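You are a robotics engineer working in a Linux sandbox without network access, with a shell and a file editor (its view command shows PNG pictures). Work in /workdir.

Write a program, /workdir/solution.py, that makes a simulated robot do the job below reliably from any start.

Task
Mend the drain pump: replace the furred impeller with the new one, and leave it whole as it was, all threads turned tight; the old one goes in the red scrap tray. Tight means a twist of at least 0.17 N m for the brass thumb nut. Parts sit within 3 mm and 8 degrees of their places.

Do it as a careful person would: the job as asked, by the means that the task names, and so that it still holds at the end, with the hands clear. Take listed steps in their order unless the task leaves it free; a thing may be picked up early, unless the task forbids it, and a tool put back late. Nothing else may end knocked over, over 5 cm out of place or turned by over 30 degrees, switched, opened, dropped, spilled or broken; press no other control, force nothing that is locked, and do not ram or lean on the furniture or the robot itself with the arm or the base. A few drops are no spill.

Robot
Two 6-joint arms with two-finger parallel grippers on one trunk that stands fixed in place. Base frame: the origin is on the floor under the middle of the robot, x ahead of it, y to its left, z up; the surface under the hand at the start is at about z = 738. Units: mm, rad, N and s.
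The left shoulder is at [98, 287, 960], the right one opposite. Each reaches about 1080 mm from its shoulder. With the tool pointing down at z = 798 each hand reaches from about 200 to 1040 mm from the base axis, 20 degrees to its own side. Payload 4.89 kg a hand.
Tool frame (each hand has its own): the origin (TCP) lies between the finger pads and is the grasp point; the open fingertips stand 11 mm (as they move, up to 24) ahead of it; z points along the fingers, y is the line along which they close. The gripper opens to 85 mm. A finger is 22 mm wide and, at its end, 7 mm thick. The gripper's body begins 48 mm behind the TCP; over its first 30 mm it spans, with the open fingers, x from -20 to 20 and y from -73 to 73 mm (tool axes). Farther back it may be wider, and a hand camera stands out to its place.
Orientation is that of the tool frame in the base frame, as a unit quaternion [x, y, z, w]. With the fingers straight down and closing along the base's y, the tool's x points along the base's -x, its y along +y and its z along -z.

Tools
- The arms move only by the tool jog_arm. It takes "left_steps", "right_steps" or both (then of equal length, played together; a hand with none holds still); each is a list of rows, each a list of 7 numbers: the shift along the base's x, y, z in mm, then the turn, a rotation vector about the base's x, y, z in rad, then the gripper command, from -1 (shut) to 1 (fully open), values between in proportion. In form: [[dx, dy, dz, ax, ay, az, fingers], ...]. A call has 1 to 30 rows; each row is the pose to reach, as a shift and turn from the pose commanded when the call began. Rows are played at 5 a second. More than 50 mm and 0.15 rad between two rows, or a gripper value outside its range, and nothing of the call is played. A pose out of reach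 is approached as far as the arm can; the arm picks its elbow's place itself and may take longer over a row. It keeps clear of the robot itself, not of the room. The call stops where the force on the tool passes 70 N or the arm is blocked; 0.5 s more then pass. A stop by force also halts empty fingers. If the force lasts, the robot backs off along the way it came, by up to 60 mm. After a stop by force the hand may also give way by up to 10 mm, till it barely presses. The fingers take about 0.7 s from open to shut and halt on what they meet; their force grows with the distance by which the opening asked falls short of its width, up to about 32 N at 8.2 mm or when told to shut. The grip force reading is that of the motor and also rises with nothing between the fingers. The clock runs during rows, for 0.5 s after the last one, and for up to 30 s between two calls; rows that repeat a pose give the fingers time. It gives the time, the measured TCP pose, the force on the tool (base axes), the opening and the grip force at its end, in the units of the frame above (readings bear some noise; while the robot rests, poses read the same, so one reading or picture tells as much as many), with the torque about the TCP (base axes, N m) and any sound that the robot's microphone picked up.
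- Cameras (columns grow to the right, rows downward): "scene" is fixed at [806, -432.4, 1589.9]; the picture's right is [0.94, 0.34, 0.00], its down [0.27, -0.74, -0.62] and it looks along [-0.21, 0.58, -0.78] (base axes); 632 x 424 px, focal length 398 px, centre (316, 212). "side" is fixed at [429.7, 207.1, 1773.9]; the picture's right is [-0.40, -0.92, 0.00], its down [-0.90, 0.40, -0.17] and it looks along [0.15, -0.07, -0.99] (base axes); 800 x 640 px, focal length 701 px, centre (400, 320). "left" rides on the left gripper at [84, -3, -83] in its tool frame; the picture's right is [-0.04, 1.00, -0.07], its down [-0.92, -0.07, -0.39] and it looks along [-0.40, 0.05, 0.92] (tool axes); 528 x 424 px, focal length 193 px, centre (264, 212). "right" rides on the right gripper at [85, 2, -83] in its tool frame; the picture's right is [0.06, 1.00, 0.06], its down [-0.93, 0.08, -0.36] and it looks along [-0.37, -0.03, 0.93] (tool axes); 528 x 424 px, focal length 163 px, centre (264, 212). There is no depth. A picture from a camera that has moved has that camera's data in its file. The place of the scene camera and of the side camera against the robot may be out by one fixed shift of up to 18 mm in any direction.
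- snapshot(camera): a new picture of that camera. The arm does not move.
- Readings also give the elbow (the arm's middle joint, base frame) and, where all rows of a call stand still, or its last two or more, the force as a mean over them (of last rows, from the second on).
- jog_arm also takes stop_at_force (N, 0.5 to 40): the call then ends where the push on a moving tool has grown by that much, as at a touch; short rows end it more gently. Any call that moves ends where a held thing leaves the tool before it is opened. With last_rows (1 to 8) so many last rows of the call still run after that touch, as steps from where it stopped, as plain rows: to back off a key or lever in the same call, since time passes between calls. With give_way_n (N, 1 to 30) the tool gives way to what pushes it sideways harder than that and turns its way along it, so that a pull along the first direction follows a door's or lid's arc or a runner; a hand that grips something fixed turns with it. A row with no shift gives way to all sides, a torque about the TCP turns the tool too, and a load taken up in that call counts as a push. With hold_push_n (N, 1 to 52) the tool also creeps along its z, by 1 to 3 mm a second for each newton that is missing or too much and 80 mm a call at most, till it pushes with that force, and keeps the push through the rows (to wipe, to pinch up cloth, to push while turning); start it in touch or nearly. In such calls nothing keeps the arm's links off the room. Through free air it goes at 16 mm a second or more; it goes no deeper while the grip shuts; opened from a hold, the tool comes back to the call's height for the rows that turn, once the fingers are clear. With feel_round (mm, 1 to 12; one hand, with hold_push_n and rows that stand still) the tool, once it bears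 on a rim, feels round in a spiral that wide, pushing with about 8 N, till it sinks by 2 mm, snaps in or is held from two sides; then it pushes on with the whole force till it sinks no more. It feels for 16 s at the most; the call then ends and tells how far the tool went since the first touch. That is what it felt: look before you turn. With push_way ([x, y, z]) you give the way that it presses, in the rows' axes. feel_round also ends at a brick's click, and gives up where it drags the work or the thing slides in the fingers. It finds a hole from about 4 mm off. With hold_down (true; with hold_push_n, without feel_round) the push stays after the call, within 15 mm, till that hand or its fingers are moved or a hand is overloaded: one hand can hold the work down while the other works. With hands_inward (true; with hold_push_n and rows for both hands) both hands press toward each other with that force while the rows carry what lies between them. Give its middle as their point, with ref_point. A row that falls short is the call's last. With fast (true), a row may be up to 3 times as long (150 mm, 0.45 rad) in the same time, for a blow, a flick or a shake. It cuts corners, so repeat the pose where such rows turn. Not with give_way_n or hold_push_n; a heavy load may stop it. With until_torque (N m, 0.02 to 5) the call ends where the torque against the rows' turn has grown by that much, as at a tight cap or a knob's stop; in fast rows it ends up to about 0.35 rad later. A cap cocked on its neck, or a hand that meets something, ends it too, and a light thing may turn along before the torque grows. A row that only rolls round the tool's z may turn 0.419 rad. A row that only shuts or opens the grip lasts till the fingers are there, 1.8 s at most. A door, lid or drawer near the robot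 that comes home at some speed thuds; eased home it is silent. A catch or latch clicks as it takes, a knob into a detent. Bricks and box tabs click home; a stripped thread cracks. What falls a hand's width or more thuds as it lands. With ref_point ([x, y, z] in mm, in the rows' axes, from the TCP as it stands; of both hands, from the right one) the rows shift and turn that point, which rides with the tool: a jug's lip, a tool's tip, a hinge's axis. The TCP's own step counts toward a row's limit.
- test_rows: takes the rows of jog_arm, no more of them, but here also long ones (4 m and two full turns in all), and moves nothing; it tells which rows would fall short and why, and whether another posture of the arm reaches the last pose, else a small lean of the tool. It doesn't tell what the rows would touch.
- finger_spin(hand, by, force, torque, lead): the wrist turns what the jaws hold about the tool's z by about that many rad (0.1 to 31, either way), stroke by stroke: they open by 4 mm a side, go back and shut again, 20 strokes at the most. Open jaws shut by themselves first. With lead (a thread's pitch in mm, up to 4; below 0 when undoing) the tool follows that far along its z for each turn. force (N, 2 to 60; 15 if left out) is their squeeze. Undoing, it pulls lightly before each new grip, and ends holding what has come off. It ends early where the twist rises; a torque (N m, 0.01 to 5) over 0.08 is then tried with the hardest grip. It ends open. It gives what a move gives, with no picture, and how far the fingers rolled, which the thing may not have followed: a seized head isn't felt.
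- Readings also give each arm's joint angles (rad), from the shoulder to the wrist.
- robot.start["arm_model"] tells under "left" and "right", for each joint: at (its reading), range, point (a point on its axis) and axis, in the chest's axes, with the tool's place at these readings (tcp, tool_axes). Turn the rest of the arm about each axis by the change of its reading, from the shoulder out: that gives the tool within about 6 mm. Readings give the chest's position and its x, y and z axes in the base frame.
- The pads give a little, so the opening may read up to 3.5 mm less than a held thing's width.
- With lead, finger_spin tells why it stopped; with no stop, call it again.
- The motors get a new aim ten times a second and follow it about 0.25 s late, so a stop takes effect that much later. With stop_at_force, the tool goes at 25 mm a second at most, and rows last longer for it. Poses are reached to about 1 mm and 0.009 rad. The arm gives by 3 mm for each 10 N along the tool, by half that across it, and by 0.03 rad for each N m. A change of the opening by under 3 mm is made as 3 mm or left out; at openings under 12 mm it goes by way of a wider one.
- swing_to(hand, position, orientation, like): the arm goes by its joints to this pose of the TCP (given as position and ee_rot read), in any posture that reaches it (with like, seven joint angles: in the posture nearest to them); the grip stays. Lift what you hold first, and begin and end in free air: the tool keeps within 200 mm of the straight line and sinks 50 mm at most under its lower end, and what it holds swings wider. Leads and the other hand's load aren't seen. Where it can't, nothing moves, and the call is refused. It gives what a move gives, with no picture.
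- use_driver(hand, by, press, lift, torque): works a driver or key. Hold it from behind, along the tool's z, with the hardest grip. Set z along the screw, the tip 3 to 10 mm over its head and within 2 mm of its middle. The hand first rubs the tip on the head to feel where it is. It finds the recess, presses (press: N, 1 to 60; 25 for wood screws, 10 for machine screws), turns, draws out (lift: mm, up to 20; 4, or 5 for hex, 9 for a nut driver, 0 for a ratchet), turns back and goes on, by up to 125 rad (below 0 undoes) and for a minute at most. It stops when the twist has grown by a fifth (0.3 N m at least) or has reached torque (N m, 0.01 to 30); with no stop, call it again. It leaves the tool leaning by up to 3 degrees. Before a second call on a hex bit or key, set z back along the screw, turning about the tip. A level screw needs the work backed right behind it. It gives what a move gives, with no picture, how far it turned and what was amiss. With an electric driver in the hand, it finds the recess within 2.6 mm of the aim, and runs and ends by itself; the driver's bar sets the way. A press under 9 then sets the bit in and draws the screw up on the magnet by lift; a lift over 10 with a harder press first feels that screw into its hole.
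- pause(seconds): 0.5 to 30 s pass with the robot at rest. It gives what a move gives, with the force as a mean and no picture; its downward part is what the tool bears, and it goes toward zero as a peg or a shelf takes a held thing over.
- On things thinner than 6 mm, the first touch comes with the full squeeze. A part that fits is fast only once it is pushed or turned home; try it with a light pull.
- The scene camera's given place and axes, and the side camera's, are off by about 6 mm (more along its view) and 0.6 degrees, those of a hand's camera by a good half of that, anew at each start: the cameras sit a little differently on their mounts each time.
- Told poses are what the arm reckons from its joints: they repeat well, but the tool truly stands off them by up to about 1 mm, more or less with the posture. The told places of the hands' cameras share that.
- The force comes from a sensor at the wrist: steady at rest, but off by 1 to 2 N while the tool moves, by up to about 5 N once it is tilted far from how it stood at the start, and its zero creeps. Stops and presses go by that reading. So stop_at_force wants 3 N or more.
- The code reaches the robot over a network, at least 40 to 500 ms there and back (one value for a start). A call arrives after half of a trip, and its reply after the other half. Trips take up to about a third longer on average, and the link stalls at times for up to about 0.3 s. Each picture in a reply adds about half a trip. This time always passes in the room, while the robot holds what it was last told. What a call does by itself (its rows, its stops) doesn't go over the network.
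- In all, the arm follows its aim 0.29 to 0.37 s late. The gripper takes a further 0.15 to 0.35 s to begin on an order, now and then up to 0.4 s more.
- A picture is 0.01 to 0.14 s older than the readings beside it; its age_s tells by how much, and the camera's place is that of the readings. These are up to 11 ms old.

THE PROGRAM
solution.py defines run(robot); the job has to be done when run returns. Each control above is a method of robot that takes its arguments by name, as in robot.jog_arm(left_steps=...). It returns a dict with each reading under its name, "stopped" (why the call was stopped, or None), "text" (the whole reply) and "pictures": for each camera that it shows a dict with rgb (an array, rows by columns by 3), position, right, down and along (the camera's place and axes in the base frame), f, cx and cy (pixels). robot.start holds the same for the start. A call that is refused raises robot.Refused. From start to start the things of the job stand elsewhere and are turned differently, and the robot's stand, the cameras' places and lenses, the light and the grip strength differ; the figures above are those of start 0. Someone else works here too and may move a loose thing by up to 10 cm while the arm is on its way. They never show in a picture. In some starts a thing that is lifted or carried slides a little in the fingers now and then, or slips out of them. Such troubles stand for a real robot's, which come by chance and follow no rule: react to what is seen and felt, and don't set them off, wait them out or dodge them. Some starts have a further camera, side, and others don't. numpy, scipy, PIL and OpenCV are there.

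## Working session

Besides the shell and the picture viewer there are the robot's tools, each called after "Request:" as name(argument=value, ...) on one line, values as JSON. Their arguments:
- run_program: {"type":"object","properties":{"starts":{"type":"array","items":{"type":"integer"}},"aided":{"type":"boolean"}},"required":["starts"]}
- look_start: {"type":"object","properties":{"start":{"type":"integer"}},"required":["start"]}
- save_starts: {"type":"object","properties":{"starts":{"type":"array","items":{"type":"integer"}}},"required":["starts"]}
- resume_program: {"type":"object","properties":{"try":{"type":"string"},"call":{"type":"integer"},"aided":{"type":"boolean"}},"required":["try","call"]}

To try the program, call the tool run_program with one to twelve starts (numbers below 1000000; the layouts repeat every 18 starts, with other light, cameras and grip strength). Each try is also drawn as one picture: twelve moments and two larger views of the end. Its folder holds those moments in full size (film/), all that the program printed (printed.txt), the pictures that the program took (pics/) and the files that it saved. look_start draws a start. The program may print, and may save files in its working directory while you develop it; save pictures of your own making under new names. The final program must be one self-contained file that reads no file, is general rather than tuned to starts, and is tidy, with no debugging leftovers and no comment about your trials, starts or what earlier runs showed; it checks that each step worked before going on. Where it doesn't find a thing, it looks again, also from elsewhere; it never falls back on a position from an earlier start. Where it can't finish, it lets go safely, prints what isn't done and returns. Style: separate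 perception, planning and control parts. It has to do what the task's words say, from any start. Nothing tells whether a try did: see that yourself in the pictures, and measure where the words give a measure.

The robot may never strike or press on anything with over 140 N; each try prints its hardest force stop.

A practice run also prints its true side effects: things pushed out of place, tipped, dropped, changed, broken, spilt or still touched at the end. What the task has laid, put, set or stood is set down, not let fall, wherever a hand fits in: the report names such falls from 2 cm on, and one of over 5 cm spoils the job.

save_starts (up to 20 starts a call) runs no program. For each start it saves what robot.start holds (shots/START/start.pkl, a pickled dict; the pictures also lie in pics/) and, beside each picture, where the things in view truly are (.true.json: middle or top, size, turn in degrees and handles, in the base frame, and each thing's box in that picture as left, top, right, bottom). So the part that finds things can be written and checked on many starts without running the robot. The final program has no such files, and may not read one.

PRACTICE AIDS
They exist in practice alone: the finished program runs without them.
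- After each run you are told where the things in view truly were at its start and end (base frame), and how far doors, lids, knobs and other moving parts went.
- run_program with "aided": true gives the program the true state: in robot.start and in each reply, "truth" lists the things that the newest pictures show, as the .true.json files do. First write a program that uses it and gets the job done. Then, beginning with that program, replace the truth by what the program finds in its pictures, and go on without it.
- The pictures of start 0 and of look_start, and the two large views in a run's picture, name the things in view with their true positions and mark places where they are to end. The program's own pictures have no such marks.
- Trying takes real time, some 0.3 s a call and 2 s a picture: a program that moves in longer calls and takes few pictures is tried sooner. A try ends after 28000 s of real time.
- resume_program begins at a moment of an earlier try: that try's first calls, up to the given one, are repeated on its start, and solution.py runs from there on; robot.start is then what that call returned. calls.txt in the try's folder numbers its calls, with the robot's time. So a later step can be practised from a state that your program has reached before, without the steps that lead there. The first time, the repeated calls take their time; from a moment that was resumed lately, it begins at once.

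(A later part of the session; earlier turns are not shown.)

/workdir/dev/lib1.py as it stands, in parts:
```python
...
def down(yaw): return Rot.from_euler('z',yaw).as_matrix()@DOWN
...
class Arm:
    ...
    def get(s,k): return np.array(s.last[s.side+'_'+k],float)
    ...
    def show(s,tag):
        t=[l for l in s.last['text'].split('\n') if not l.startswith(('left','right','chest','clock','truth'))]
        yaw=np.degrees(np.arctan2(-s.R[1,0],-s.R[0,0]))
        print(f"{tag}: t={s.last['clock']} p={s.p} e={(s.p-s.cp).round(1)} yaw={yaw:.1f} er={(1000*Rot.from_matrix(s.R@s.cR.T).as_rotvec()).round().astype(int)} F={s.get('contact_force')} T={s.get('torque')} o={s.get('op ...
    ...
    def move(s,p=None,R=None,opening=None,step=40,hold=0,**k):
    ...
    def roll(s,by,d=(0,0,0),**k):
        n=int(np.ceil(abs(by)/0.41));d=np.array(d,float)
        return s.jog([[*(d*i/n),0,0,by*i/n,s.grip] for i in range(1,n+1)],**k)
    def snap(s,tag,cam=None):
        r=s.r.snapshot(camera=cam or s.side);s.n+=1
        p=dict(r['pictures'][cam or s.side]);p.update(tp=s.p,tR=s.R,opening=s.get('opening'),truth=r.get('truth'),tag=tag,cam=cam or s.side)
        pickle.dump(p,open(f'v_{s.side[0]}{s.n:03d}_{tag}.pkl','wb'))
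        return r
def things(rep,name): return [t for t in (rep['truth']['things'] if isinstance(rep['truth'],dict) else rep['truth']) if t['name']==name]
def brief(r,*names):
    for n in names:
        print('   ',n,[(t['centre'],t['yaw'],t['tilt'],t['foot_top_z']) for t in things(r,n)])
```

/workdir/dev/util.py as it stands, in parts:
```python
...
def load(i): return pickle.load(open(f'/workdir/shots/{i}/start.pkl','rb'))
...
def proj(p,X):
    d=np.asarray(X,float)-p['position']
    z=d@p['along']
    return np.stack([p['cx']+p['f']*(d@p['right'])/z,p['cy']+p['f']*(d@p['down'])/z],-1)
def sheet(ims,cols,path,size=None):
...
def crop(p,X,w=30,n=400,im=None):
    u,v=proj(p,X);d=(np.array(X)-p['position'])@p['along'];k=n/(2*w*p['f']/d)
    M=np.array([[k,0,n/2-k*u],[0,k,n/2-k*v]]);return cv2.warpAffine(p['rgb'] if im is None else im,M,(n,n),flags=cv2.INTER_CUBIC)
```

```bash
cd /workdir/runs; sed -n 1,34p 005_start0/printed.txt | cut -c1-200; grep real 005_start0/printed.txt; sed -n 5,32p 005_start2/printed.txt | cut -c1-200
```

```text
view: t=5.4 p=[648.9 286.5 896.9] e=[-0.3 -0.6 -0.6] yaw=-85.1 er=[ 3  3 -3] F=[-0.1  0.1  0.1] T=[0.   0.   0.03] o=85.3 g=0.2
view: t=8.7 p=[672.1 312.1 897.6] e=[ 0.1 -0.4  0.1] yaw=1.1 er=[-4  4  2] F=[-0.1 -0.1  0.1] T=[ 0.01  0.   -0.02] o=85.3 g=0.0
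view: t=11.9 p=[648.1 337.1 897.6] e=[-0.2  0.1  0.1] yaw=87.0 er=[-4 -1  0] F=[ 0.5 -0.1  0.2] T=[0.05 0.06 0.01] o=85.3 g=0.1
real 14.562423944473267
above: t=21.6 p=[691.8 321.8 902.6] e=[-0.2 -0.2  0.1] yaw=0.8 er=[-2  6 -4] F=[-0.4 -0.5 -0.1] T=[ 0.08 -0.06  0.  ] o=34.0 g=0.1
at: t=23.7 p=[691.8 321.7 875. ] e=[-0.2 -0.3  0. ] yaw=0.8 er=[ 0  4 -4] F=[-0.1  0.2  0.4] T=[-0.01 -0.01  0.06] o=34.0 g=0.0
 grip: t=27.3 p=[691.9 321.5 875.1] e=[-0.1 -0.5  0.1] yaw=-157.0 er=[ 4 -1 -3] F=[-0.6  0.7  0.3] T=[ 0.1   0.   -0.01] o=22.1 g=31.8
 roll: t=30.8 p=[691.8 321.9 875.5] e=[-0.2 -0.1 -0.2] yaw=163.9 er=[ 4  1 -1] F=[-0.4  0.2  0. ] T=[ 0.04 -0.03 -0.01] o=22.1 g=31.8
 pull: t=32.1 p=[691.8 321.9 875.6] e=[-0.2 -0.1 -2.6] yaw=163.9 er=[ 4  1 -1] F=[-0.2 -0.4 -6. ] T=[ 0.08 -0.02  0.02] o=22.1 g=31.4
 grip: t=39.0 p=[692.  321.7 875.8] e=[ 0.  -0.3  0.1] yaw=-157.4 er=[-4 -3 -3] F=[-0.1  0.3  0.4] T=[0.03 0.01 0.01] o=21.6 g=31.8
 roll: t=42.5 p=[692.  322.  876.5] e=[0.  0.  0.1] yaw=163.4 er=[ 0  0 -3] F=[ 0.1 -0.2  0.1] T=[0.02 0.04 0.  ] o=21.6 g=31.5
 pull: t=43.8 p=[692.  322.  876.5] e=[ 0.   0.  -2.4] yaw=163.4 er=[ 0  0 -3] F=[ 0.1  0.  -5.9] T=[0.   0.   0.03] o=21.6 g=32.1
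 grip: t=50.2 p=[692.1 321.8 876.8] e=[ 0.1 -0.2  0.4] yaw=-157.0 er=[ 2 -2 -1] F=[0.1 0.3 0.3] T=[0.01 0.03 0.02] o=22.1 g=31.7
 roll: t=53.8 p=[692.6 322.  877.7] e=[0.6 0.  0.6] yaw=163.9 er=[ 0 -2  1] F=[0.1 0.1 2.7] T=[ 0.07  0.05 -0.02] o=21.6 g=32.1
 pull: t=55.1 p=[692.1 321.9 878.1] e=[ 0.1 -0.1 -1.5] yaw=164.0 er=[-1 -6  3] F=[ 2.8  0.4 -3.2] T=[ 0.09 -0.08  0.01] o=21.6 g=31.6
 grip: t=62.2 p=[692.3 321.9 877.6] e=[ 0.3 -0.1  0.5] yaw=-157.4 er=[ 6 -1 -1] F=[-0.4  1.4  0.6] T=[ 0.07 -0.02  0.02] o=22.5 g=31.7
 roll: t=65.7 p=[692.  321.7 878. ] e=[ 0.  -0.3  0.2] yaw=163.6 er=[ 1 -4  1] F=[-0.2 -0.1  0.3] T=[ 0.05  0.02 -0.01] o=22.5 g=32.4
 pull: t=67.0 p=[692.  321.7 878. ] e=[ 0.  -0.3 -2.3] yaw=163.6 er=[ 1 -4  1] F=[ 0.  -0.1 -5.4] T=[0.05 0.   0.03] o=22.5 g=31.3
 grip: t=73.7 p=[692.  321.6 878. ] e=[ 0.  -0.4  0.2] yaw=-157.3 er=[-1 -4 -1] F=[-0.3  1.1  0.4] T=[-0.01  0.    0.01] o=22.9 g=31.6
 roll: t=77.2 p=[691.8 322.  879.1] e=[-0.2  0.   0.6] yaw=163.4 er=[-3 -4 -3] F=[-0.7  0.   0. ] T=[ 0.03 -0.02 -0.02] o=22.9 g=31.8
 pull: t=78.5 p=[691.8 322.  879.1] e=[-0.2  0.  -1.9] yaw=163.4 er=[-3 -4 -3] F=[-0.8 -0.2 -5.5] T=[ 0.06 -0.1   0.01] o=22.9 g=31.4
 grip: t=85.5 p=[691.8 321.6 878.6] e=[-0.2 -0.4  0.1] yaw=-157.0 er=[ 4  1 -1] F=[0.1 0.6 0.8] T=[-0.03  0.03 -0.01] o=23.1 g=31.7
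 roll: t=89.1 p=[692.  321.8 879.1] e=[ 0.  -0.2 -0.1] yaw=163.7 er=[ 4 -3 -3] F=[-0.4 -0.2  0.6] T=[ 0.02 -0.06 -0.01] o=23.1 g=31.7
 pull: t=90.4 p=[692.  321.8 879.2] e=[ 0.  -0.2 -2.5] yaw=163.7 er=[ 4 -3 -3] F=[-0.4 -0.2 -5.5] T=[ 0.03 -0.06  0.02] o=23.1 g=32.7
 grip: t=97.0 p=[692.  321.6 879.3] e=[ 0.  -0.4  0.1] yaw=-157.0 er=[2 2 0] F=[0.  0.4 0.6] T=[0.01 0.03 0.01] o=23.1 g=31.6
 roll: t=100.6 p=[691.7 321.7 879.8] e=[-0.3 -0.3 -0.1] yaw=163.7 er=[ 0  0 -2] F=[0.1 0.2 0.4] T=[-0.03  0.01  0.01] o=23.1 g=31.8
 pull: t=101.9 p=[691.7 321.8 882.1] e=[-0.3 -0.2 -0.3] yaw=163.7 er=[ 2  0 -2] F=[ 0.2  0.1 -0.2] T=[0.01 0.02 0.  ] o=23.1 g=31.8
lift: t=103.9 p=[691.6 321.6 912. ] e=[-0.4 -0.4 -0.5] yaw=163.7 er=[ 0  2 -2] F=[-0.2  0.3 -0.7] T=[-0.02 -0.01 -0.01] o=23.1 g=31.5
    brass thumb nut [([692.0, 321.0, 891.0], -59.0, 0, [883.0, 900.0]), ([616.0, 347.0, 854.0], -77.0, 0, [845.0, 862.0]), ([632.0, 268.0, 855.0], -175.0, 0, [847.0, 863.0])]
    pump motor [([647.0, 312.0, 803.0], -78.0, 0, [749.0, 858.0])]
set: t=111.6 p=[596.9 451.7 778.4] e=[0. 0. 0.] yaw=18.1 er=[0 0 0] F=[0.2 0.5 0.7] T=[-0.02  0.02  0.03] o=23.1 g=32.4 stopped in row 8 (left hand): the force on the tool changed by as much as was as
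    brass thumb nut [([596.0, 451.0, 757.0], 155.0, 0, [749.0, 766.0]), ([616.0, 347.0, 854.0], -77.0, 0, [845.0, 862.0]), ([632.0, 268.0, 855.0], -175.0, 0, [847.0, 863.0])]
real 171.89597082138062
above: t=116.1 p=[615.7 347.  902.3] e=[-0.3  0.  -0.2] yaw=1.1 er=[4 2 2] F=[-0.1  0.3  0.2] T=[-0.03  0.02  0.02] o=34.0 g=0.0
real 14.562423944473267
real 171.89597082138062
real 364.0359890460968
real 496.85402750968933
real 589.3890054225922
above: t=26.9 p=[746.1 -28.3 914.4] e=[ 0.1 -0.3 -0.5] yaw=18.6 er=[-4 -1 -2] F=[-0.6 -0.1  0.4] T=[ 0.04 -0.08  0.  ] o=34.0 g=0.1
at: t=29.2 p=[746.5 -27.9 888. ] e=[0.5 0.1 0. ] yaw=18.5 er=[-2 -2 -4] F=[0.  0.3 0.2] T=[-0.05  0.   -0.01] o=34.0 g=0.1
 grip: t=33.9 p=[746.5 -27.8 888.3] e=[0.5 0.2 0.3] yaw=-140.0 er=[-3  3  3] F=[-0.2  0.1  0.3] T=[ 0.   -0.04  0.01] o=23.2 g=91.0
 roll: t=37.7 p=[746.7 -27.9 889. ] e=[0.7 0.1 0.3] yaw=-179.0 er=[-4  4  6] F=[-0.7 -0.2  0.2] T=[ 0.04 -0.09 -0.05] o=23.2 g=91.5
 pull: t=39.2 p=[746.7 -27.9 889. ] e=[ 0.7  0.1 -2.2] yaw=-179.1 er=[-4  4  4] F=[-0.9 -0.3 -5.5] T=[ 0.09 -0.15 -0.02] o=23.2 g=91.9
 grip: t=46.8 p=[746.6 -27.5 888.6] e=[ 0.6  0.5 -0.1] yaw=-140.6 er=[1 3 1] F=[-0.7  0.3  0.6] T=[-0.03 -0.07 -0.04] o=22.7 g=91.9
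 roll: t=50.5 p=[746.8 -27.8 889.3] e=[ 0.8  0.2 -0.1] yaw=-179.8 er=[-2  0  0] F=[-0.5 -0.2  0.1] T=[ 0.05 -0.1  -0.03] o=22.7 g=91.6
 pull: t=52.1 p=[746.9 -27.8 889.3] e=[ 0.9  0.2 -2.6] yaw=-179.9 er=[-2  0 -2] F=[-0.6 -0.4 -5.7] T=[ 0.08 -0.1  -0.01] o=22.7 g=91.8
 grip: t=59.6 p=[746.3 -27.7 889.8] e=[0.3 0.3 0.4] yaw=-140.1 er=[ 1 -2  3] F=[-0.4 -0.5  0.4] T=[ 0.06 -0.08 -0.01] o=21.9 g=91.8
 roll: t=63.3 p=[746.6 -27.9 890.5] e=[0.6 0.1 0.4] yaw=-179.4 er=[-2  0  0] F=[-0.1  0.3  0.2] T=[ 0.08  0.   -0.02] o=21.9 g=92.4
 pull: t=65.0 p=[746.6 -27.9 890.5] e=[ 0.6  0.1 -2.1] yaw=-179.4 er=[-2  0  0] F=[-0.2  0.2 -5.1] T=[ 0.02 -0.03 -0.01] o=21.9 g=91.7
 grip: t=72.7 p=[746.6 -27.7 890.2] e=[0.6 0.3 0.1] yaw=-140.4 er=[1 3 1] F=[0.5 0.1 0.6] T=[-0.01  0.07 -0.01] o=22.4 g=92.0
 roll: t=76.5 p=[746.7 -28.  890.9] e=[0.7 0.  0.1] yaw=-179.4 er=[4 0 3] F=[-0.1  0.2 -0.5] T=[ 0.04  0.   -0.03] o=22.4 g=91.6
 pull: t=78.0 p=[746.7 -28.  890.9] e=[ 0.7  0.  -2.4] yaw=-179.5 er=[4 0 1] F=[-0.4  0.3 -5.8] T=[ 0.   -0.06  0.  ] o=22.4 g=92.3
 grip: t=85.6 p=[746.3 -27.9 890.8] e=[0.3 0.1 0. ] yaw=-140.6 er=[-4 -1  1] F=[-0.6  0.9  0.4] T=[ 0.12 -0.01 -0.01] o=22.7 g=91.1
 roll: t=89.3 p=[746.5 -28.2 891.8] e=[ 0.5 -0.2  0.3] yaw=-179.5 er=[-6  4  4] F=[0.7 1.9 0.1] T=[-0.36 -0.03 -0.01] o=22.7 g=91.3
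 pull: t=90.9 p=[746.4 -28.4 892.1] e=[ 0.4 -0.4 -1.9] yaw=-179.8 er=[-8  2  0] F=[-0.5  0.5 -5.2] T=[-0.29 -0.11  0.  ] o=22.7 g=91.6
 grip: t=97.9 p=[746.7 -27.9 891.7] e=[0.7 0.1 0.2] yaw=-140.4 er=[-1  4  2] F=[ 0.2 -0.5  0.2] T=[-0.03 -0.07 -0.02] o=23.2 g=91.9
 roll: t=101.7 p=[746.9 -28.  892.4] e=[0.9 0.  0.2] yaw=-179.4 er=[2 4 4] F=[-0.2 -0.4  0.8] T=[ 0.09 -0.02 -0.01] o=23.2 g=91.5
 pull: t=103.3 p=[746.9 -28.  892.4] e=[ 0.9  0.  -2.3] yaw=-179.5 er=[2 6 2] F=[-0.6 -0.4 -5.3] T=[ 0.1  -0.07  0.02] o=23.2 g=92.0
 grip: t=110.8 p=[746.4 -28.1 892.3] e=[ 0.4 -0.1  0.1] yaw=-140.7 er=[ 2  1 -1] F=[ 0.3 -0.6  1. ] T=[ 0.06 -0.01 -0.01] o=23.5 g=91.9
 roll: t=114.5 p=[746.5 -27.7 892.8] e=[ 0.5  0.3 -0.1] yaw=-179.7 er=[2 0 3] F=[0.2 0.  0. ] T=[ 0.01  0.03 -0.02] o=23.5 g=91.7
 pull: t=116.1 p=[746.4 -28.  895.6] e=[0.4 0.  0.2] yaw=-179.8 er=[2 0 1] F=[-0.2  0.2 -0.5] T=[-0.02 -0.02 -0.04] o=23.5 g=91.8
lift: t=118.2 p=[746.2 -27.7 925. ] e=[0.2 0.3 0.1] yaw=-179.8 er=[2 0 1] F=[ 0.2  0.1 -0.2] T=[ 0.01  0.05 -0.03] o=23.5 g=91.8
    brass thumb nut [([746.0, -27.0, 904.0], -47.0, 0, [896.0, 913.0]), ([665.0, -18.0, 867.0], -37.0, 0, [858.0, 875.0]), ([698.0, -93.0, 868.0], -31.0, 0, [859.0, 876.0])]
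    pump motor [([703.0, -46.0, 815.0], -67.0, 0, [760.0, 870.0])]
set: t=127.2 p=[652.5  93.9 789. ] e=[0. 0. 0.] yaw=31.1 er=[0 0 0] F=[-0.2 -0.3  1.2] T=[ 0.05 -0.01  0.01] o=23.5 g=91.5 stopped in row 8 (right hand): the force on the tool changed by as much as wa
    brass thumb nut [([652.0, 94.0, 768.0], 164.0, 0, [760.0, 777.0]), ([665.0, -18.0, 867.0], -37.0, 0, [858.0, 875.0]), ([698.0, -93.0, 868.0], -31.0, 0, [859.0, 876.0])]
```

View /workdir/runs/005_start2/film.png

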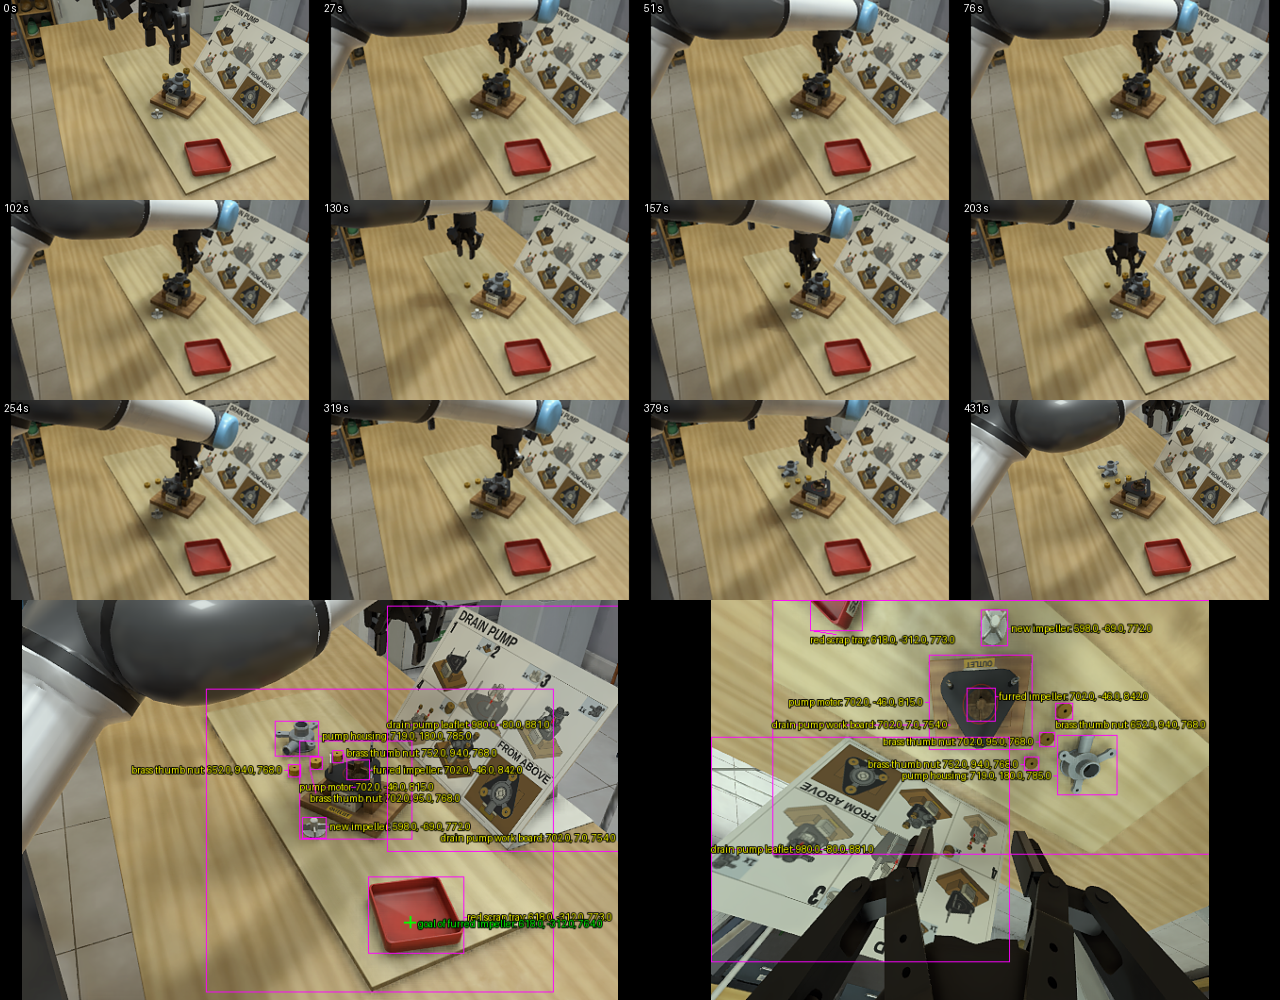

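```bash
cd /workdir/dev; ls ../runs/005_start0/*.pkl | xargs -n1 basename | tr '\n' ' '; tail -32 ../runs/005_start0/calls.txt | head -12; cat >> util.py <<'E'
def views(run,tag):
    return [pickle.load(open(f,'rb')) for f in sorted(glob.glob(f'/workdir/runs/{run}/v_*_{tag}.pkl'))]
def tr(p,name): 
    t=p['truth'];t=t['things'] if isinstance(t,dict) else t
    return [x for x in t if x['name']==name]
def ortho(p,c,yaw,z,half,res):
    n=int(2*half/res);g=(np.arange(n)-n/2)*res
    x,y=np.meshgrid(g,-g);cs,sn=np.cos(yaw),np.sin(yaw)
    X=np.dstack([c[0]+cs*x-sn*y,c[1]+sn*x+cs*y,0*x+z]);uv=(proj(p,X)-0.5).astype(np.float32)
    return cv2.remap(p['rgb'],uv[...,0],uv[...,1],cv2.INTER_CUBIC)
E
python3 -c "
from util import *
ims=[]
for p in views('005_start0','open'):
    m=tr(p,'pump motor')[0];ims.append(ortho(p,m['centre'],np.radians(m['yaw']),816,75,0.3))
for p in views('005_start0','nonuts'):
    m=tr(p,'pump motor')[0];ims.append(ortho(p,m['centre'],np.radians(m['yaw']),845,75,0.3))
sheet([(255*(i/255.)**0.7).astype(np.uint8) for i in ims],3,'a.png')"
```

```text
v_l001_high.pkl v_l002_cal.pkl v_l003_cal.pkl v_l004_cal.pkl v_l005_imp.pkl v_l006_imp.pkl v_l007_imp.pkl v_l008_atnut.pkl v_l009_heldnut.pkl v_l010_parknut.pkl v_l011_atnut.pkl v_l012_heldnut.pkl v_l013_parknut.pkl v_l014_atnut.pkl v_l015_heldnut.pkl v_l016_parknut.pkl v_l017_nonuts.pkl v_l018_nonuts.pkl v_l019_nonuts.pkl v_l020_athousing.pkl v_l021_heldhousing.pkl v_l022_sc.pkl v_l023_parkhousing.pkl v_l024_open.pkl v_l025_open.pkl v_l026_open.pkl v_l027_athub.pkl v_l028_heldold.pkl v_l029_sc.pkl v_l030_parkold.pkl v_l031_shaft.pkl v_l032_shaft.pkl v_l033_shaft.pkl v_l034_shaft.pkl v_l035_shaft.pkl 181 344.4 s snapshot
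182 347.0 s jog_arm
183 351.8 s jog_arm
184 352.9 s jog_arm
185 353.0 s snapshot
186 354.4 s jog_arm
187 355.7 s jog_arm
188 357.1 s jog_arm
189 358.4 s jog_arm
190 359.7 s jog_arm
191 361.1 s jog_arm
192 362.4 s jog_arm
```

View /workdir/dev/a.png

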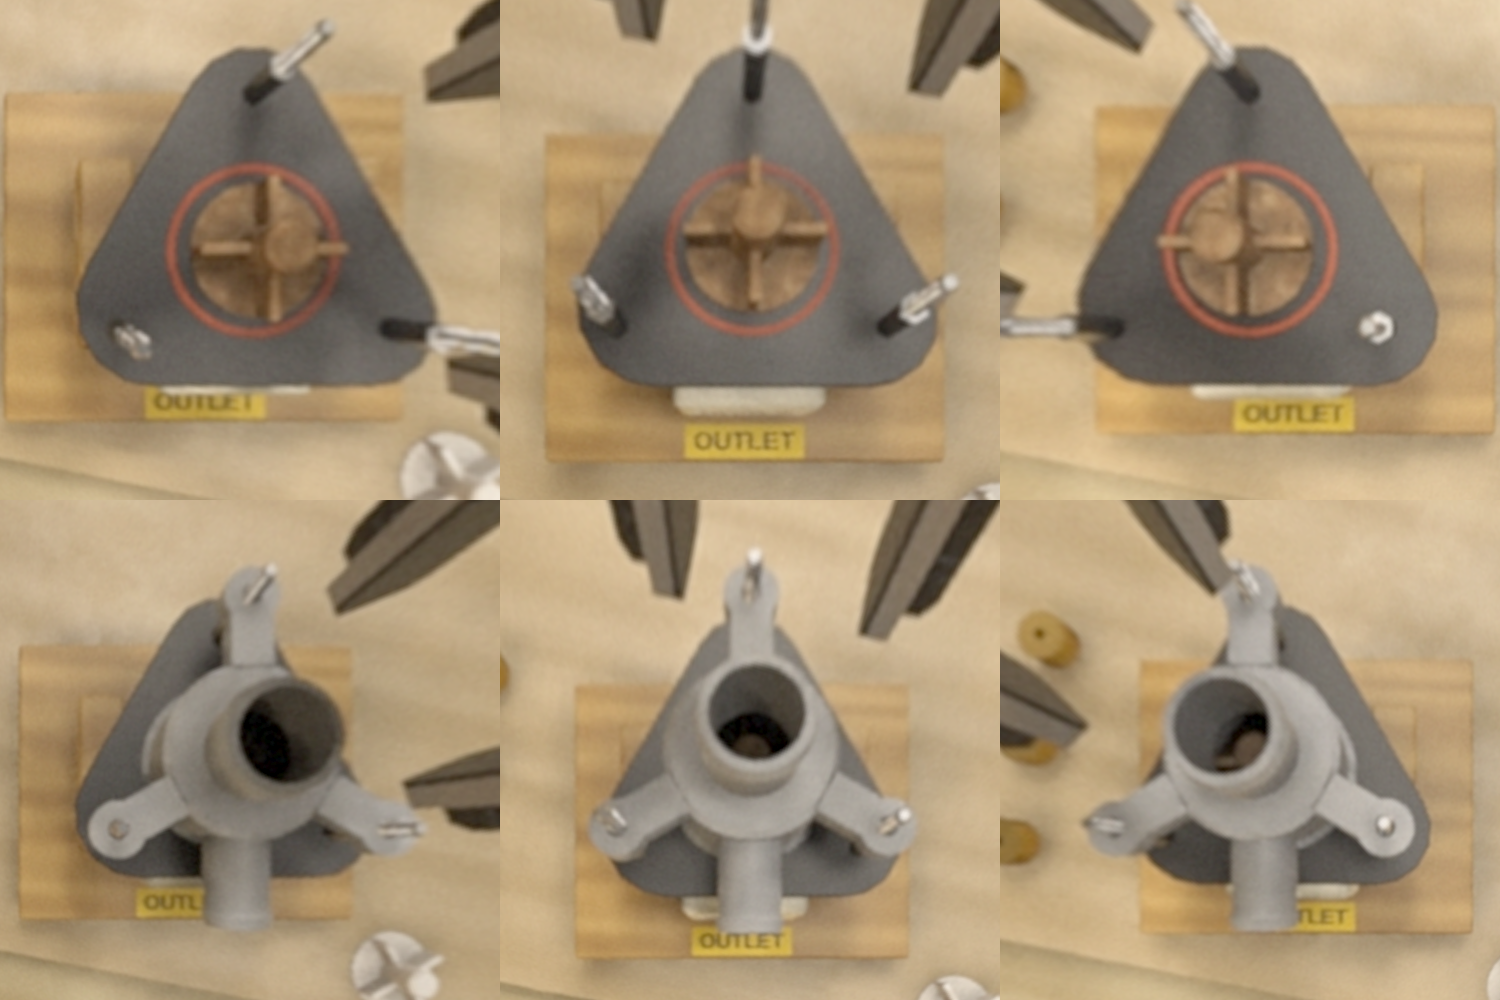

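```bash
cd /workdir && cat > dev/e4.py <<'E'
def at(x,z): return np.array([x[0],x[1],z])
def U(a): return np.array([np.cos(a),np.sin(a),0])
def run(robot):
    a=Arm(robot,'left');b=Arm(robot,'right')
    r=a.snap('open')
    m=things(r,'pump motor')[0]; c=np.array(m['centre']);k=m['size'][0]/158;zb=m['foot_top_z'][0]
    yaw=np.radians(m['yaw']);top=zb+113.5*k;zp=zb+67*k
    def view(x,z,yaw,tag,off=25):
        a.move(at(x,z)+off*U(yaw),down(yaw),hold=1);return a.snap(tag)
    az=np.radians(-130);t=np.radians(55)
    zt=-U(az)*np.sin(t)-Z*np.cos(t);xt=U(az+np.pi/2);Rb=np.column_stack([xt,np.cross(zt,xt),zt])
    up=-U(az)*np.cos(t)+Z*np.sin(t)
    q=at(c,zp)+34*k*U(yaw-np.pi/2)+7*up-24*zt
    a.move(at(c,top+30),opening=26);a.roll(np.radians(-130)-np.arctan2(-a.cR[1,0],-a.cR[0,0]));a.show('main')
    b.move(q-110*zt+60*Z,Rb,opening=0);b.show('helper')
    b.move(q-30*zt+12*Z,step=20);b.move(q+12*Z,stop_at_force=8);b.show('helper');b.snap('helper');b.snap('sc','scene')
    b.move(q-10*Z,stop_at_force=5,step=1.5);b.show('touch')
    b.move(b.cp-4*Z,step=1,hold=2);b.show('press')
    a.move(at(c,856),stop_at_force=8);a.show('at');a.move(opening=0);a.show('grip');b.snap('helper');b.snap('sc','scene');b.snap('sc','side')
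    for s in range(12):
        a.move(a.cp+2*Z,hold=2);a.show('lift');b.last=a.last;b.show('    helper')
    if a.get('contact_force')[2]<-4: return
    a.move(at(c,top+60),stop_at_force=10);a.show('lift');brief(a.snap('heldold'),'furred impeller','pump motor');b.snap('helper')
    b.move(b.cp+15*Z,step=4);b.move(b.cp-90*zt+20*Z,opening=85);b.snap('helper')
    # show underside
    a.move(at(c,top+90),Rot.from_rotvec(-1.2*U(az+np.pi/2)).as_matrix()@a.cR);b.snap('under')
    b.move(b.cp+40*Z,Rot.from_rotvec(0.6*U(az+np.pi/2)).as_matrix()@b.cR);b.snap('under')
    a.move(at(c,top+60),down(az))
    b.move([500,-450,1050],down(0))
    a.roll(-a.wrist)
    q=np.array([674,-146,0])
    a.move(at(q,top+60));a.move(at(q,zb+65));a.move(at(q,zb+25),stop_at_force=4,step=2);a.show('set');a.move(opening=30);a.move(at(q,top+30),opening=70);a.snap('parkold')
    for y in(-1.3,0,1.3): view(c,top+22,y,'shaft',30)
    view(c,top+22,0.2,'shaft',95)
    view(c,top-45,0.2,'shaft',95)
    a.move(a.cp+80*Z)
E
cat dev/lib1.py dev/e4.py > solution.py
```

```text
(no output)
```

Request:
resume_program(try="005_start0", call=180, aided=true)

```text
start 0: the program ran to its end; ended at 427 s after 57 calls; force stops 0; side effects: none; picture: runs/006_start0/film.png
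truly, at the start (base frame, mm): pump motor middle [647.0, 312.0, 803.0], turned -79.0 degrees; pump housing middle [647.0, 313.0, 841.0], turned -79.0 degrees; new impeller middle [577.0, 187.0, 761.0], turned -138.0 degrees; brass thumb nut middle [692.0, 322.0, 854.0], turned -141.0 degrees; brass thumb nut middle [616.0, 347.0, 854.0], turned -78.0 degrees; brass thumb nut middle [632.0, 268.0, 855.0], turned -176.0 degrees; furred impeller middle [647.0, 312.0, 830.0], turned -79.0 degrees; drain scrap top [674.0, -146.0, 753.0], turned -146.0 degrees; red scrap tray middle [674.0, -146.0, 762.0], turned -146.0 degrees
truly, at the end (base frame, mm): pump motor middle [647.0, 312.0, 803.0], turned -78.0 degrees; pump housing middle [646.0, 542.0, 774.0], turned -78.0 degrees; new impeller middle [577.0, 187.0, 761.0], turned -138.0 degrees; brass thumb nut middle [596.0, 451.0, 757.0], turned 155.0 degrees; brass thumb nut middle [647.0, 452.0, 757.0], turned 176.0 degrees; brass thumb nut middle [697.0, 451.0, 757.0], turned 166.0 degrees; furred impeller middle [674.0, -147.0, 765.0], turned 53.0 degrees; drain scrap top [674.0, -146.0, 753.0], turned -146.0 degrees; drain pump work board middle [702.0, 185.0, 743.0], turned -89.0 degrees; drain pump leaflet middle [988.0, 224.0, 870.0], turned -90.0 degrees; yellow t-shirt middle [573.0, -445.0, 769.0], its own corners (two of the hem, then the upper outer ends) [[494.0, -448.0, 739.0], [566.0, -441.0, 739.0], [621.0, -544.0, 739.0], [519.0, -367.0, 739.0]], the middle of its top edge [656.0, -468.0, 742.0], 21% lying open; folded blue t-shirt middle [511.0, -730.0, 769.0], turned -89.0 degrees; folded white t-shirt middle [522.0, -726.0, 747.0], turned -92.0 degrees
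1] F=[ 4.1 -0.9  8.6] T=[-0.01  0.35  0.41] o=0.0 g=22.5
lift: t=373.9 p=[646.8 311.5 868. ] e=[-0.2 -0.5  0. ] yaw=-129.9 er=[-5 -1  1] F=[ 0.2 -0.2 -0.1] T=[0.04 0.06 0.  ] o=12.8 g=31.8
    helper: t=373.9 p=[603.6 293.  836.1] e=[-0.1 -0.1  3.9] yaw=140.1 er=[ 4 -6 -1] F=[ 4.3 -1.1  8.6] T=[0.01 0.36 0.42] o=0.0 g=22.5
lift: t=375.2 p=[647.2 311.6 870. ] e=[ 0.2 -0.4  0. ] yaw=-129.9 er=[-5 -1  1] F=[ 0.5 -0.4 -0.3] T=[0.08 0.09 0.  ] o=12.8 g=31.5
    helper: t=375.2 p=[603.6 293.  836.1] e=[-0.1 -0.1  3.9] yaw=140.1 er=[ 4 -6 -1] F=[ 4.4 -0.9  8.7] T=[0.   0.37 0.41] o=0.0 g=22.6
lift: t=376.6 p=[647.  311.7 872.3] e=[ 0.  -0.3  0.3] yaw=-129.9 er=[-5 -1  1] F=[ 0.5 -0.1 -0.3] T=[0.05 0.09 0.01] o=12.8 g=32.1
    helper: t=376.6 p=[603.6 293.  836.1] e=[-0.1 -0.1  3.9] yaw=140.1 er=[ 4 -6 -1] F=[ 4.2 -1.   8.6] T=[0.   0.37 0.42] o=0.0 g=22.9
lift: t=377.9 p=[646.8 311.5 874.2] e=[-0.2 -0.5  0.2] yaw=-129.9 er=[-5 -1  1] F=[ 0.2 -0.1 -0.1] T=[0.03 0.07 0.  ] o=12.8 g=32.1
    helper: t=377.9 p=[603.6 293.  836.1] e=[-0.1 -0.1  3.9] yaw=140.1 er=[ 4 -6 -1] F=[ 4.3 -0.7  8.7] T=[-0.02  0.37  0.4 ] o=0.0 g=22.4
lift: t=379.2 p=[646.8 311.3 875.4] e=[-0.2 -0.7 -0.6] yaw=-129.9 er=[-5 -1  1] F=[ 0.5 -0.1 -0.2] T=[0.03 0.1  0.01] o=12.8 g=31.3
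    helper: t=379.2 p=[603.6 293.  836.1] e=[-0.1 -0.1  3.9] yaw=140.1 er=[ 4 -6 -1] F=[ 4.3 -0.8  8.6] T=[-0.01  0.36  0.42] o=0.0 g=23.0
lift: t=380.6 p=[646.6 311.3 877.6] e=[-0.4 -0.7 -0.4] yaw=-129.9 er=[-5 -1  1] F=[ 0.4 -0.1 -0.5] T=[0.04 0.06 0.01] o=12.8 g=32.0
    helper: t=380.6 p=[603.6 293.  836.1] e=[-0.1 -0.1  3.9] yaw=140.1 er=[ 4 -6 -1] F=[ 4.4 -0.9  8.9] T=[-0.03  0.38  0.43] o=0.0 g=22.9
lift: t=381.9 p=[647.5 311.7 879.9] e=[ 0.5 -0.3 -0.1] yaw=-129.9 er=[-5 -1  1] F=[ 0.4 -0.1 -0.7] T=[0.04 0.07 0.02] o=12.8 g=32.2
    helper: t=381.9 p=[603.6 293.  836.1] e=[-0.1 -0.1  3.9] yaw=140.1 er=[ 4 -6 -1] F=[ 4.5 -0.9  8.9] T=[-0.03  0.4   0.45] o=0.0 g=22.6
lift: t=384.4 p=[647.  311.5 922.4] e=[ 0.  -0.5 -0.1] yaw=-129.9 er=[-5 -1  1] F=[ 0.3 -0.3 -0.5] T=[0.08 0.07 0.  ] o=12.8 g=31.8
    furred impeller [([647.0, 311.0, 896.0], -79.0, 0, [884.0, 908.0])]
    pump motor [([647.0, 312.0, 803.0], -78.0, 0, [749.0, 858.0])]
set: t=409.8 p=[ 674.2 -146.7  791.8] e=[0. 0. 0.] yaw=2.6 er=[0 0 0] F=[ 0.5 -0.1  1.2] T=[0.   0.08 0.04] o=12.8 g=31.8 stopped in row 14 (left hand): the force on the tool changed by as much as was asked; the commanded pose now lies on the row's line, as far along as the tool got
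```

```bash
ls /workdir/runs; cut -c1-170 /workdir/runs/006*/printed.txt | head -22
```

```text
002_start0
003_start0
005_start0
005_start2
005_start3
006_start0
main: t=348.6 p=[647.2 311.3 892.2] e=[ 0.2 -0.7 -0.3] yaw=-129.9 er=[-5 -1  1] F=[ 0.2  0.  -0.1] T=[0.01 0.05 0.02] o=26.0 g=0.1
helper: t=352.9 p=[545.9 224.  959. ] e=[0.1 0.1 0.4] yaw=140.2 er=[ 1 -2  3] F=[ 4.4 -0.5  0.9] T=[-0.02  0.41  0.39] o=0.0 g=22.9
helper: t=356.8 p=[603.7 293.  847.5] e=[0.  0.1 0. ] yaw=140.1 er=[-1 -1  3] F=[ 4.5 -0.1  0.7] T=[-0.05  0.37  0.36] o=0.0 g=22.5
touch: t=359.9 p=[603.7 293.1 836.2] e=[0. 0. 0.] yaw=140.2 er=[0 0 0] F=[ 4.8 -0.6  1.8] T=[-0.02  0.42  0.43] o=0.0 g=23.2 stopped in row 12 (right hand): the force on 
press: t=361.8 p=[603.6 293.  836.1] e=[-0.1 -0.1  3.9] yaw=140.1 er=[ 4 -6 -1] F=[ 4.3 -0.6  8.6] T=[-0.03  0.36  0.41] o=0.0 g=22.7
at: t=364.0 p=[646.5 311.2 856.1] e=[-0.5 -0.8  0.1] yaw=-129.8 er=[-5 -1  3] F=[0.3 0.  0.5] T=[0.02 0.05 0.03] o=26.0 g=0.0
grip: t=365.6 p=[647.  311.7 856.3] e=[ 0.  -0.3  0.3] yaw=-129.8 er=[-5 -1  3] F=[-1.3  1.5  0.7] T=[0.01 0.11 0.07] o=12.8 g=31.9
lift: t=367.2 p=[646.9 311.7 856.3] e=[-0.1 -0.3 -1.7] yaw=-129.8 er=[-5 -1  3] F=[ 0.6  0.5 -3. ] T=[-0.01  0.04  0.06] o=12.8 g=32.0
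    helper: t=367.2 p=[603.6 293.  836.1] e=[-0.1 -0.1  3.9] yaw=140.1 er=[ 2 -5 -1] F=[ 4.3 -0.7  8.6] T=[0.   0.36 0.42] o=0.0 g=22.3
lift: t=368.6 p=[646.9 311.7 856.4] e=[-0.1 -0.3 -3.6] yaw=-129.9 er=[-5 -1  1] F=[ 0.8 -0.2 -9.2] T=[0.04 0.02 0.06] o=12.8 g=31.8
    helper: t=368.6 p=[603.6 293.  836.1] e=[-0.1 -0.1  3.9] yaw=140.1 er=[ 2 -5 -1] F=[ 3.9 -1.4  8.9] T=[0.   0.37 0.44] o=0.0 g=22.6
lift: t=369.9 p=[647.2 311.8 862. ] e=[ 0.2 -0.2  0. ] yaw=-129.9 er=[-5 -1  1] F=[ 0.4 -0.3 -0.2] T=[0.06 0.1  0.02] o=12.8 g=32.1 heard: pop
    helper: t=369.9 p=[603.6 293.  836.1] e=[-0.1 -0.1  3.9] yaw=140.1 er=[ 4 -6 -1] F=[ 4.3 -0.9  8.9] T=[-0.02  0.37  0.42] o=0.0 g=22.7 heard: pop
lift: t=371.2 p=[647.  311.6 864. ] e=[ 0.  -0.4  0. ] yaw=-129.9 er=[-5 -1  1] F=[ 0.3 -0.2  0. ] T=[0.05 0.08 0.01] o=12.8 g=31.2
    helper: t=371.2 p=[603.6 293.  836.1] e=[-0.1 -0.1  3.9] yaw=140.1 er=[ 4 -6 -1] F=[ 4.5 -0.9  8.6] T=[0.   0.38 0.44] o=0.0 g=22.6
lift: t=372.6 p=[647.  311.7 866.3] e=[ 0.  -0.3  0.3] yaw=-129.9 er=[-5 -1  1] F=[ 0.3 -0.2 -0.4] T=[0.05 0.07 0.01] o=12.8 g=32.1
    helper: t=372.6 p=[603.6 293.  836.1] e=[-0.1 -0.1  3.9] yaw=140.1 er=[ 4 -6 -1] F=[ 4.1 -0.9  8.6] T=[-0.01  0.35  0.41] o=0.0 g=22.5
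lift: t=373.9 p=[646.8 311.5 868. ] e=[-0.2 -0.5  0. ] yaw=-129.9 er=[-5 -1  1] F=[ 0.2 -0.2 -0.1] T=[0.04 0.06 0.  ] o=12.8 g=31.8
    helper: t=373.9 p=[603.6 293.  836.1] e=[-0.1 -0.1  3.9] yaw=140.1 er=[ 4 -6 -1] F=[ 4.3 -1.1  8.6] T=[0.01 0.36 0.42] o=0.0 g=22.5
lift: t=375.2 p=[647.2 311.6 870. ] e=[ 0.2 -0.4  0. ] yaw=-129.9 er=[-5 -1  1] F=[ 0.5 -0.4 -0.3] T=[0.08 0.09 0.  ] o=12.8 g=31.5
    helper: t=375.2 p=[603.6 293.  836.1] e=[-0.1 -0.1  3.9] yaw=140.1 er=[ 4 -6 -1] F=[ 4.4 -0.9  8.7] T=[0.   0.37 0.41] o=0.0 g=22.6
lift: t=376.6 p=[647.  311.7 872.3] e=[ 0.  -0.3  0.3] yaw=-129.9 er=[-5 -1  1] F=[ 0.5 -0.1 -0.3] T=[0.05 0.09 0.01] o=12.8 g=32.1
```

```bash
cd /workdir/dev; python3 -c "
from util import *
R='006_start0'
ims=[cv2.resize(p['rgb'],(400,321)) for p in views(R,'helper')[1:3]]
ims+=[crop(p,[630,290,880],160) for p in views(R,'sc')[1:3]]
ims+=[crop(p,tr(p,'furred impeller')[0]['centre'],40) for p in views(R,'under') if tr(p,'furred impeller')]
ims+=[crop(p,[647,312,825],40) for p in views(R,'shaft')]
ims+=[crop(p,[647,311,896],40) for p in views(R,'heldold')]
sheet([(255*(i/255.)**0.7).astype(np.uint8) for i in ims],4,'a.png')"
```

```text
(no output)
```

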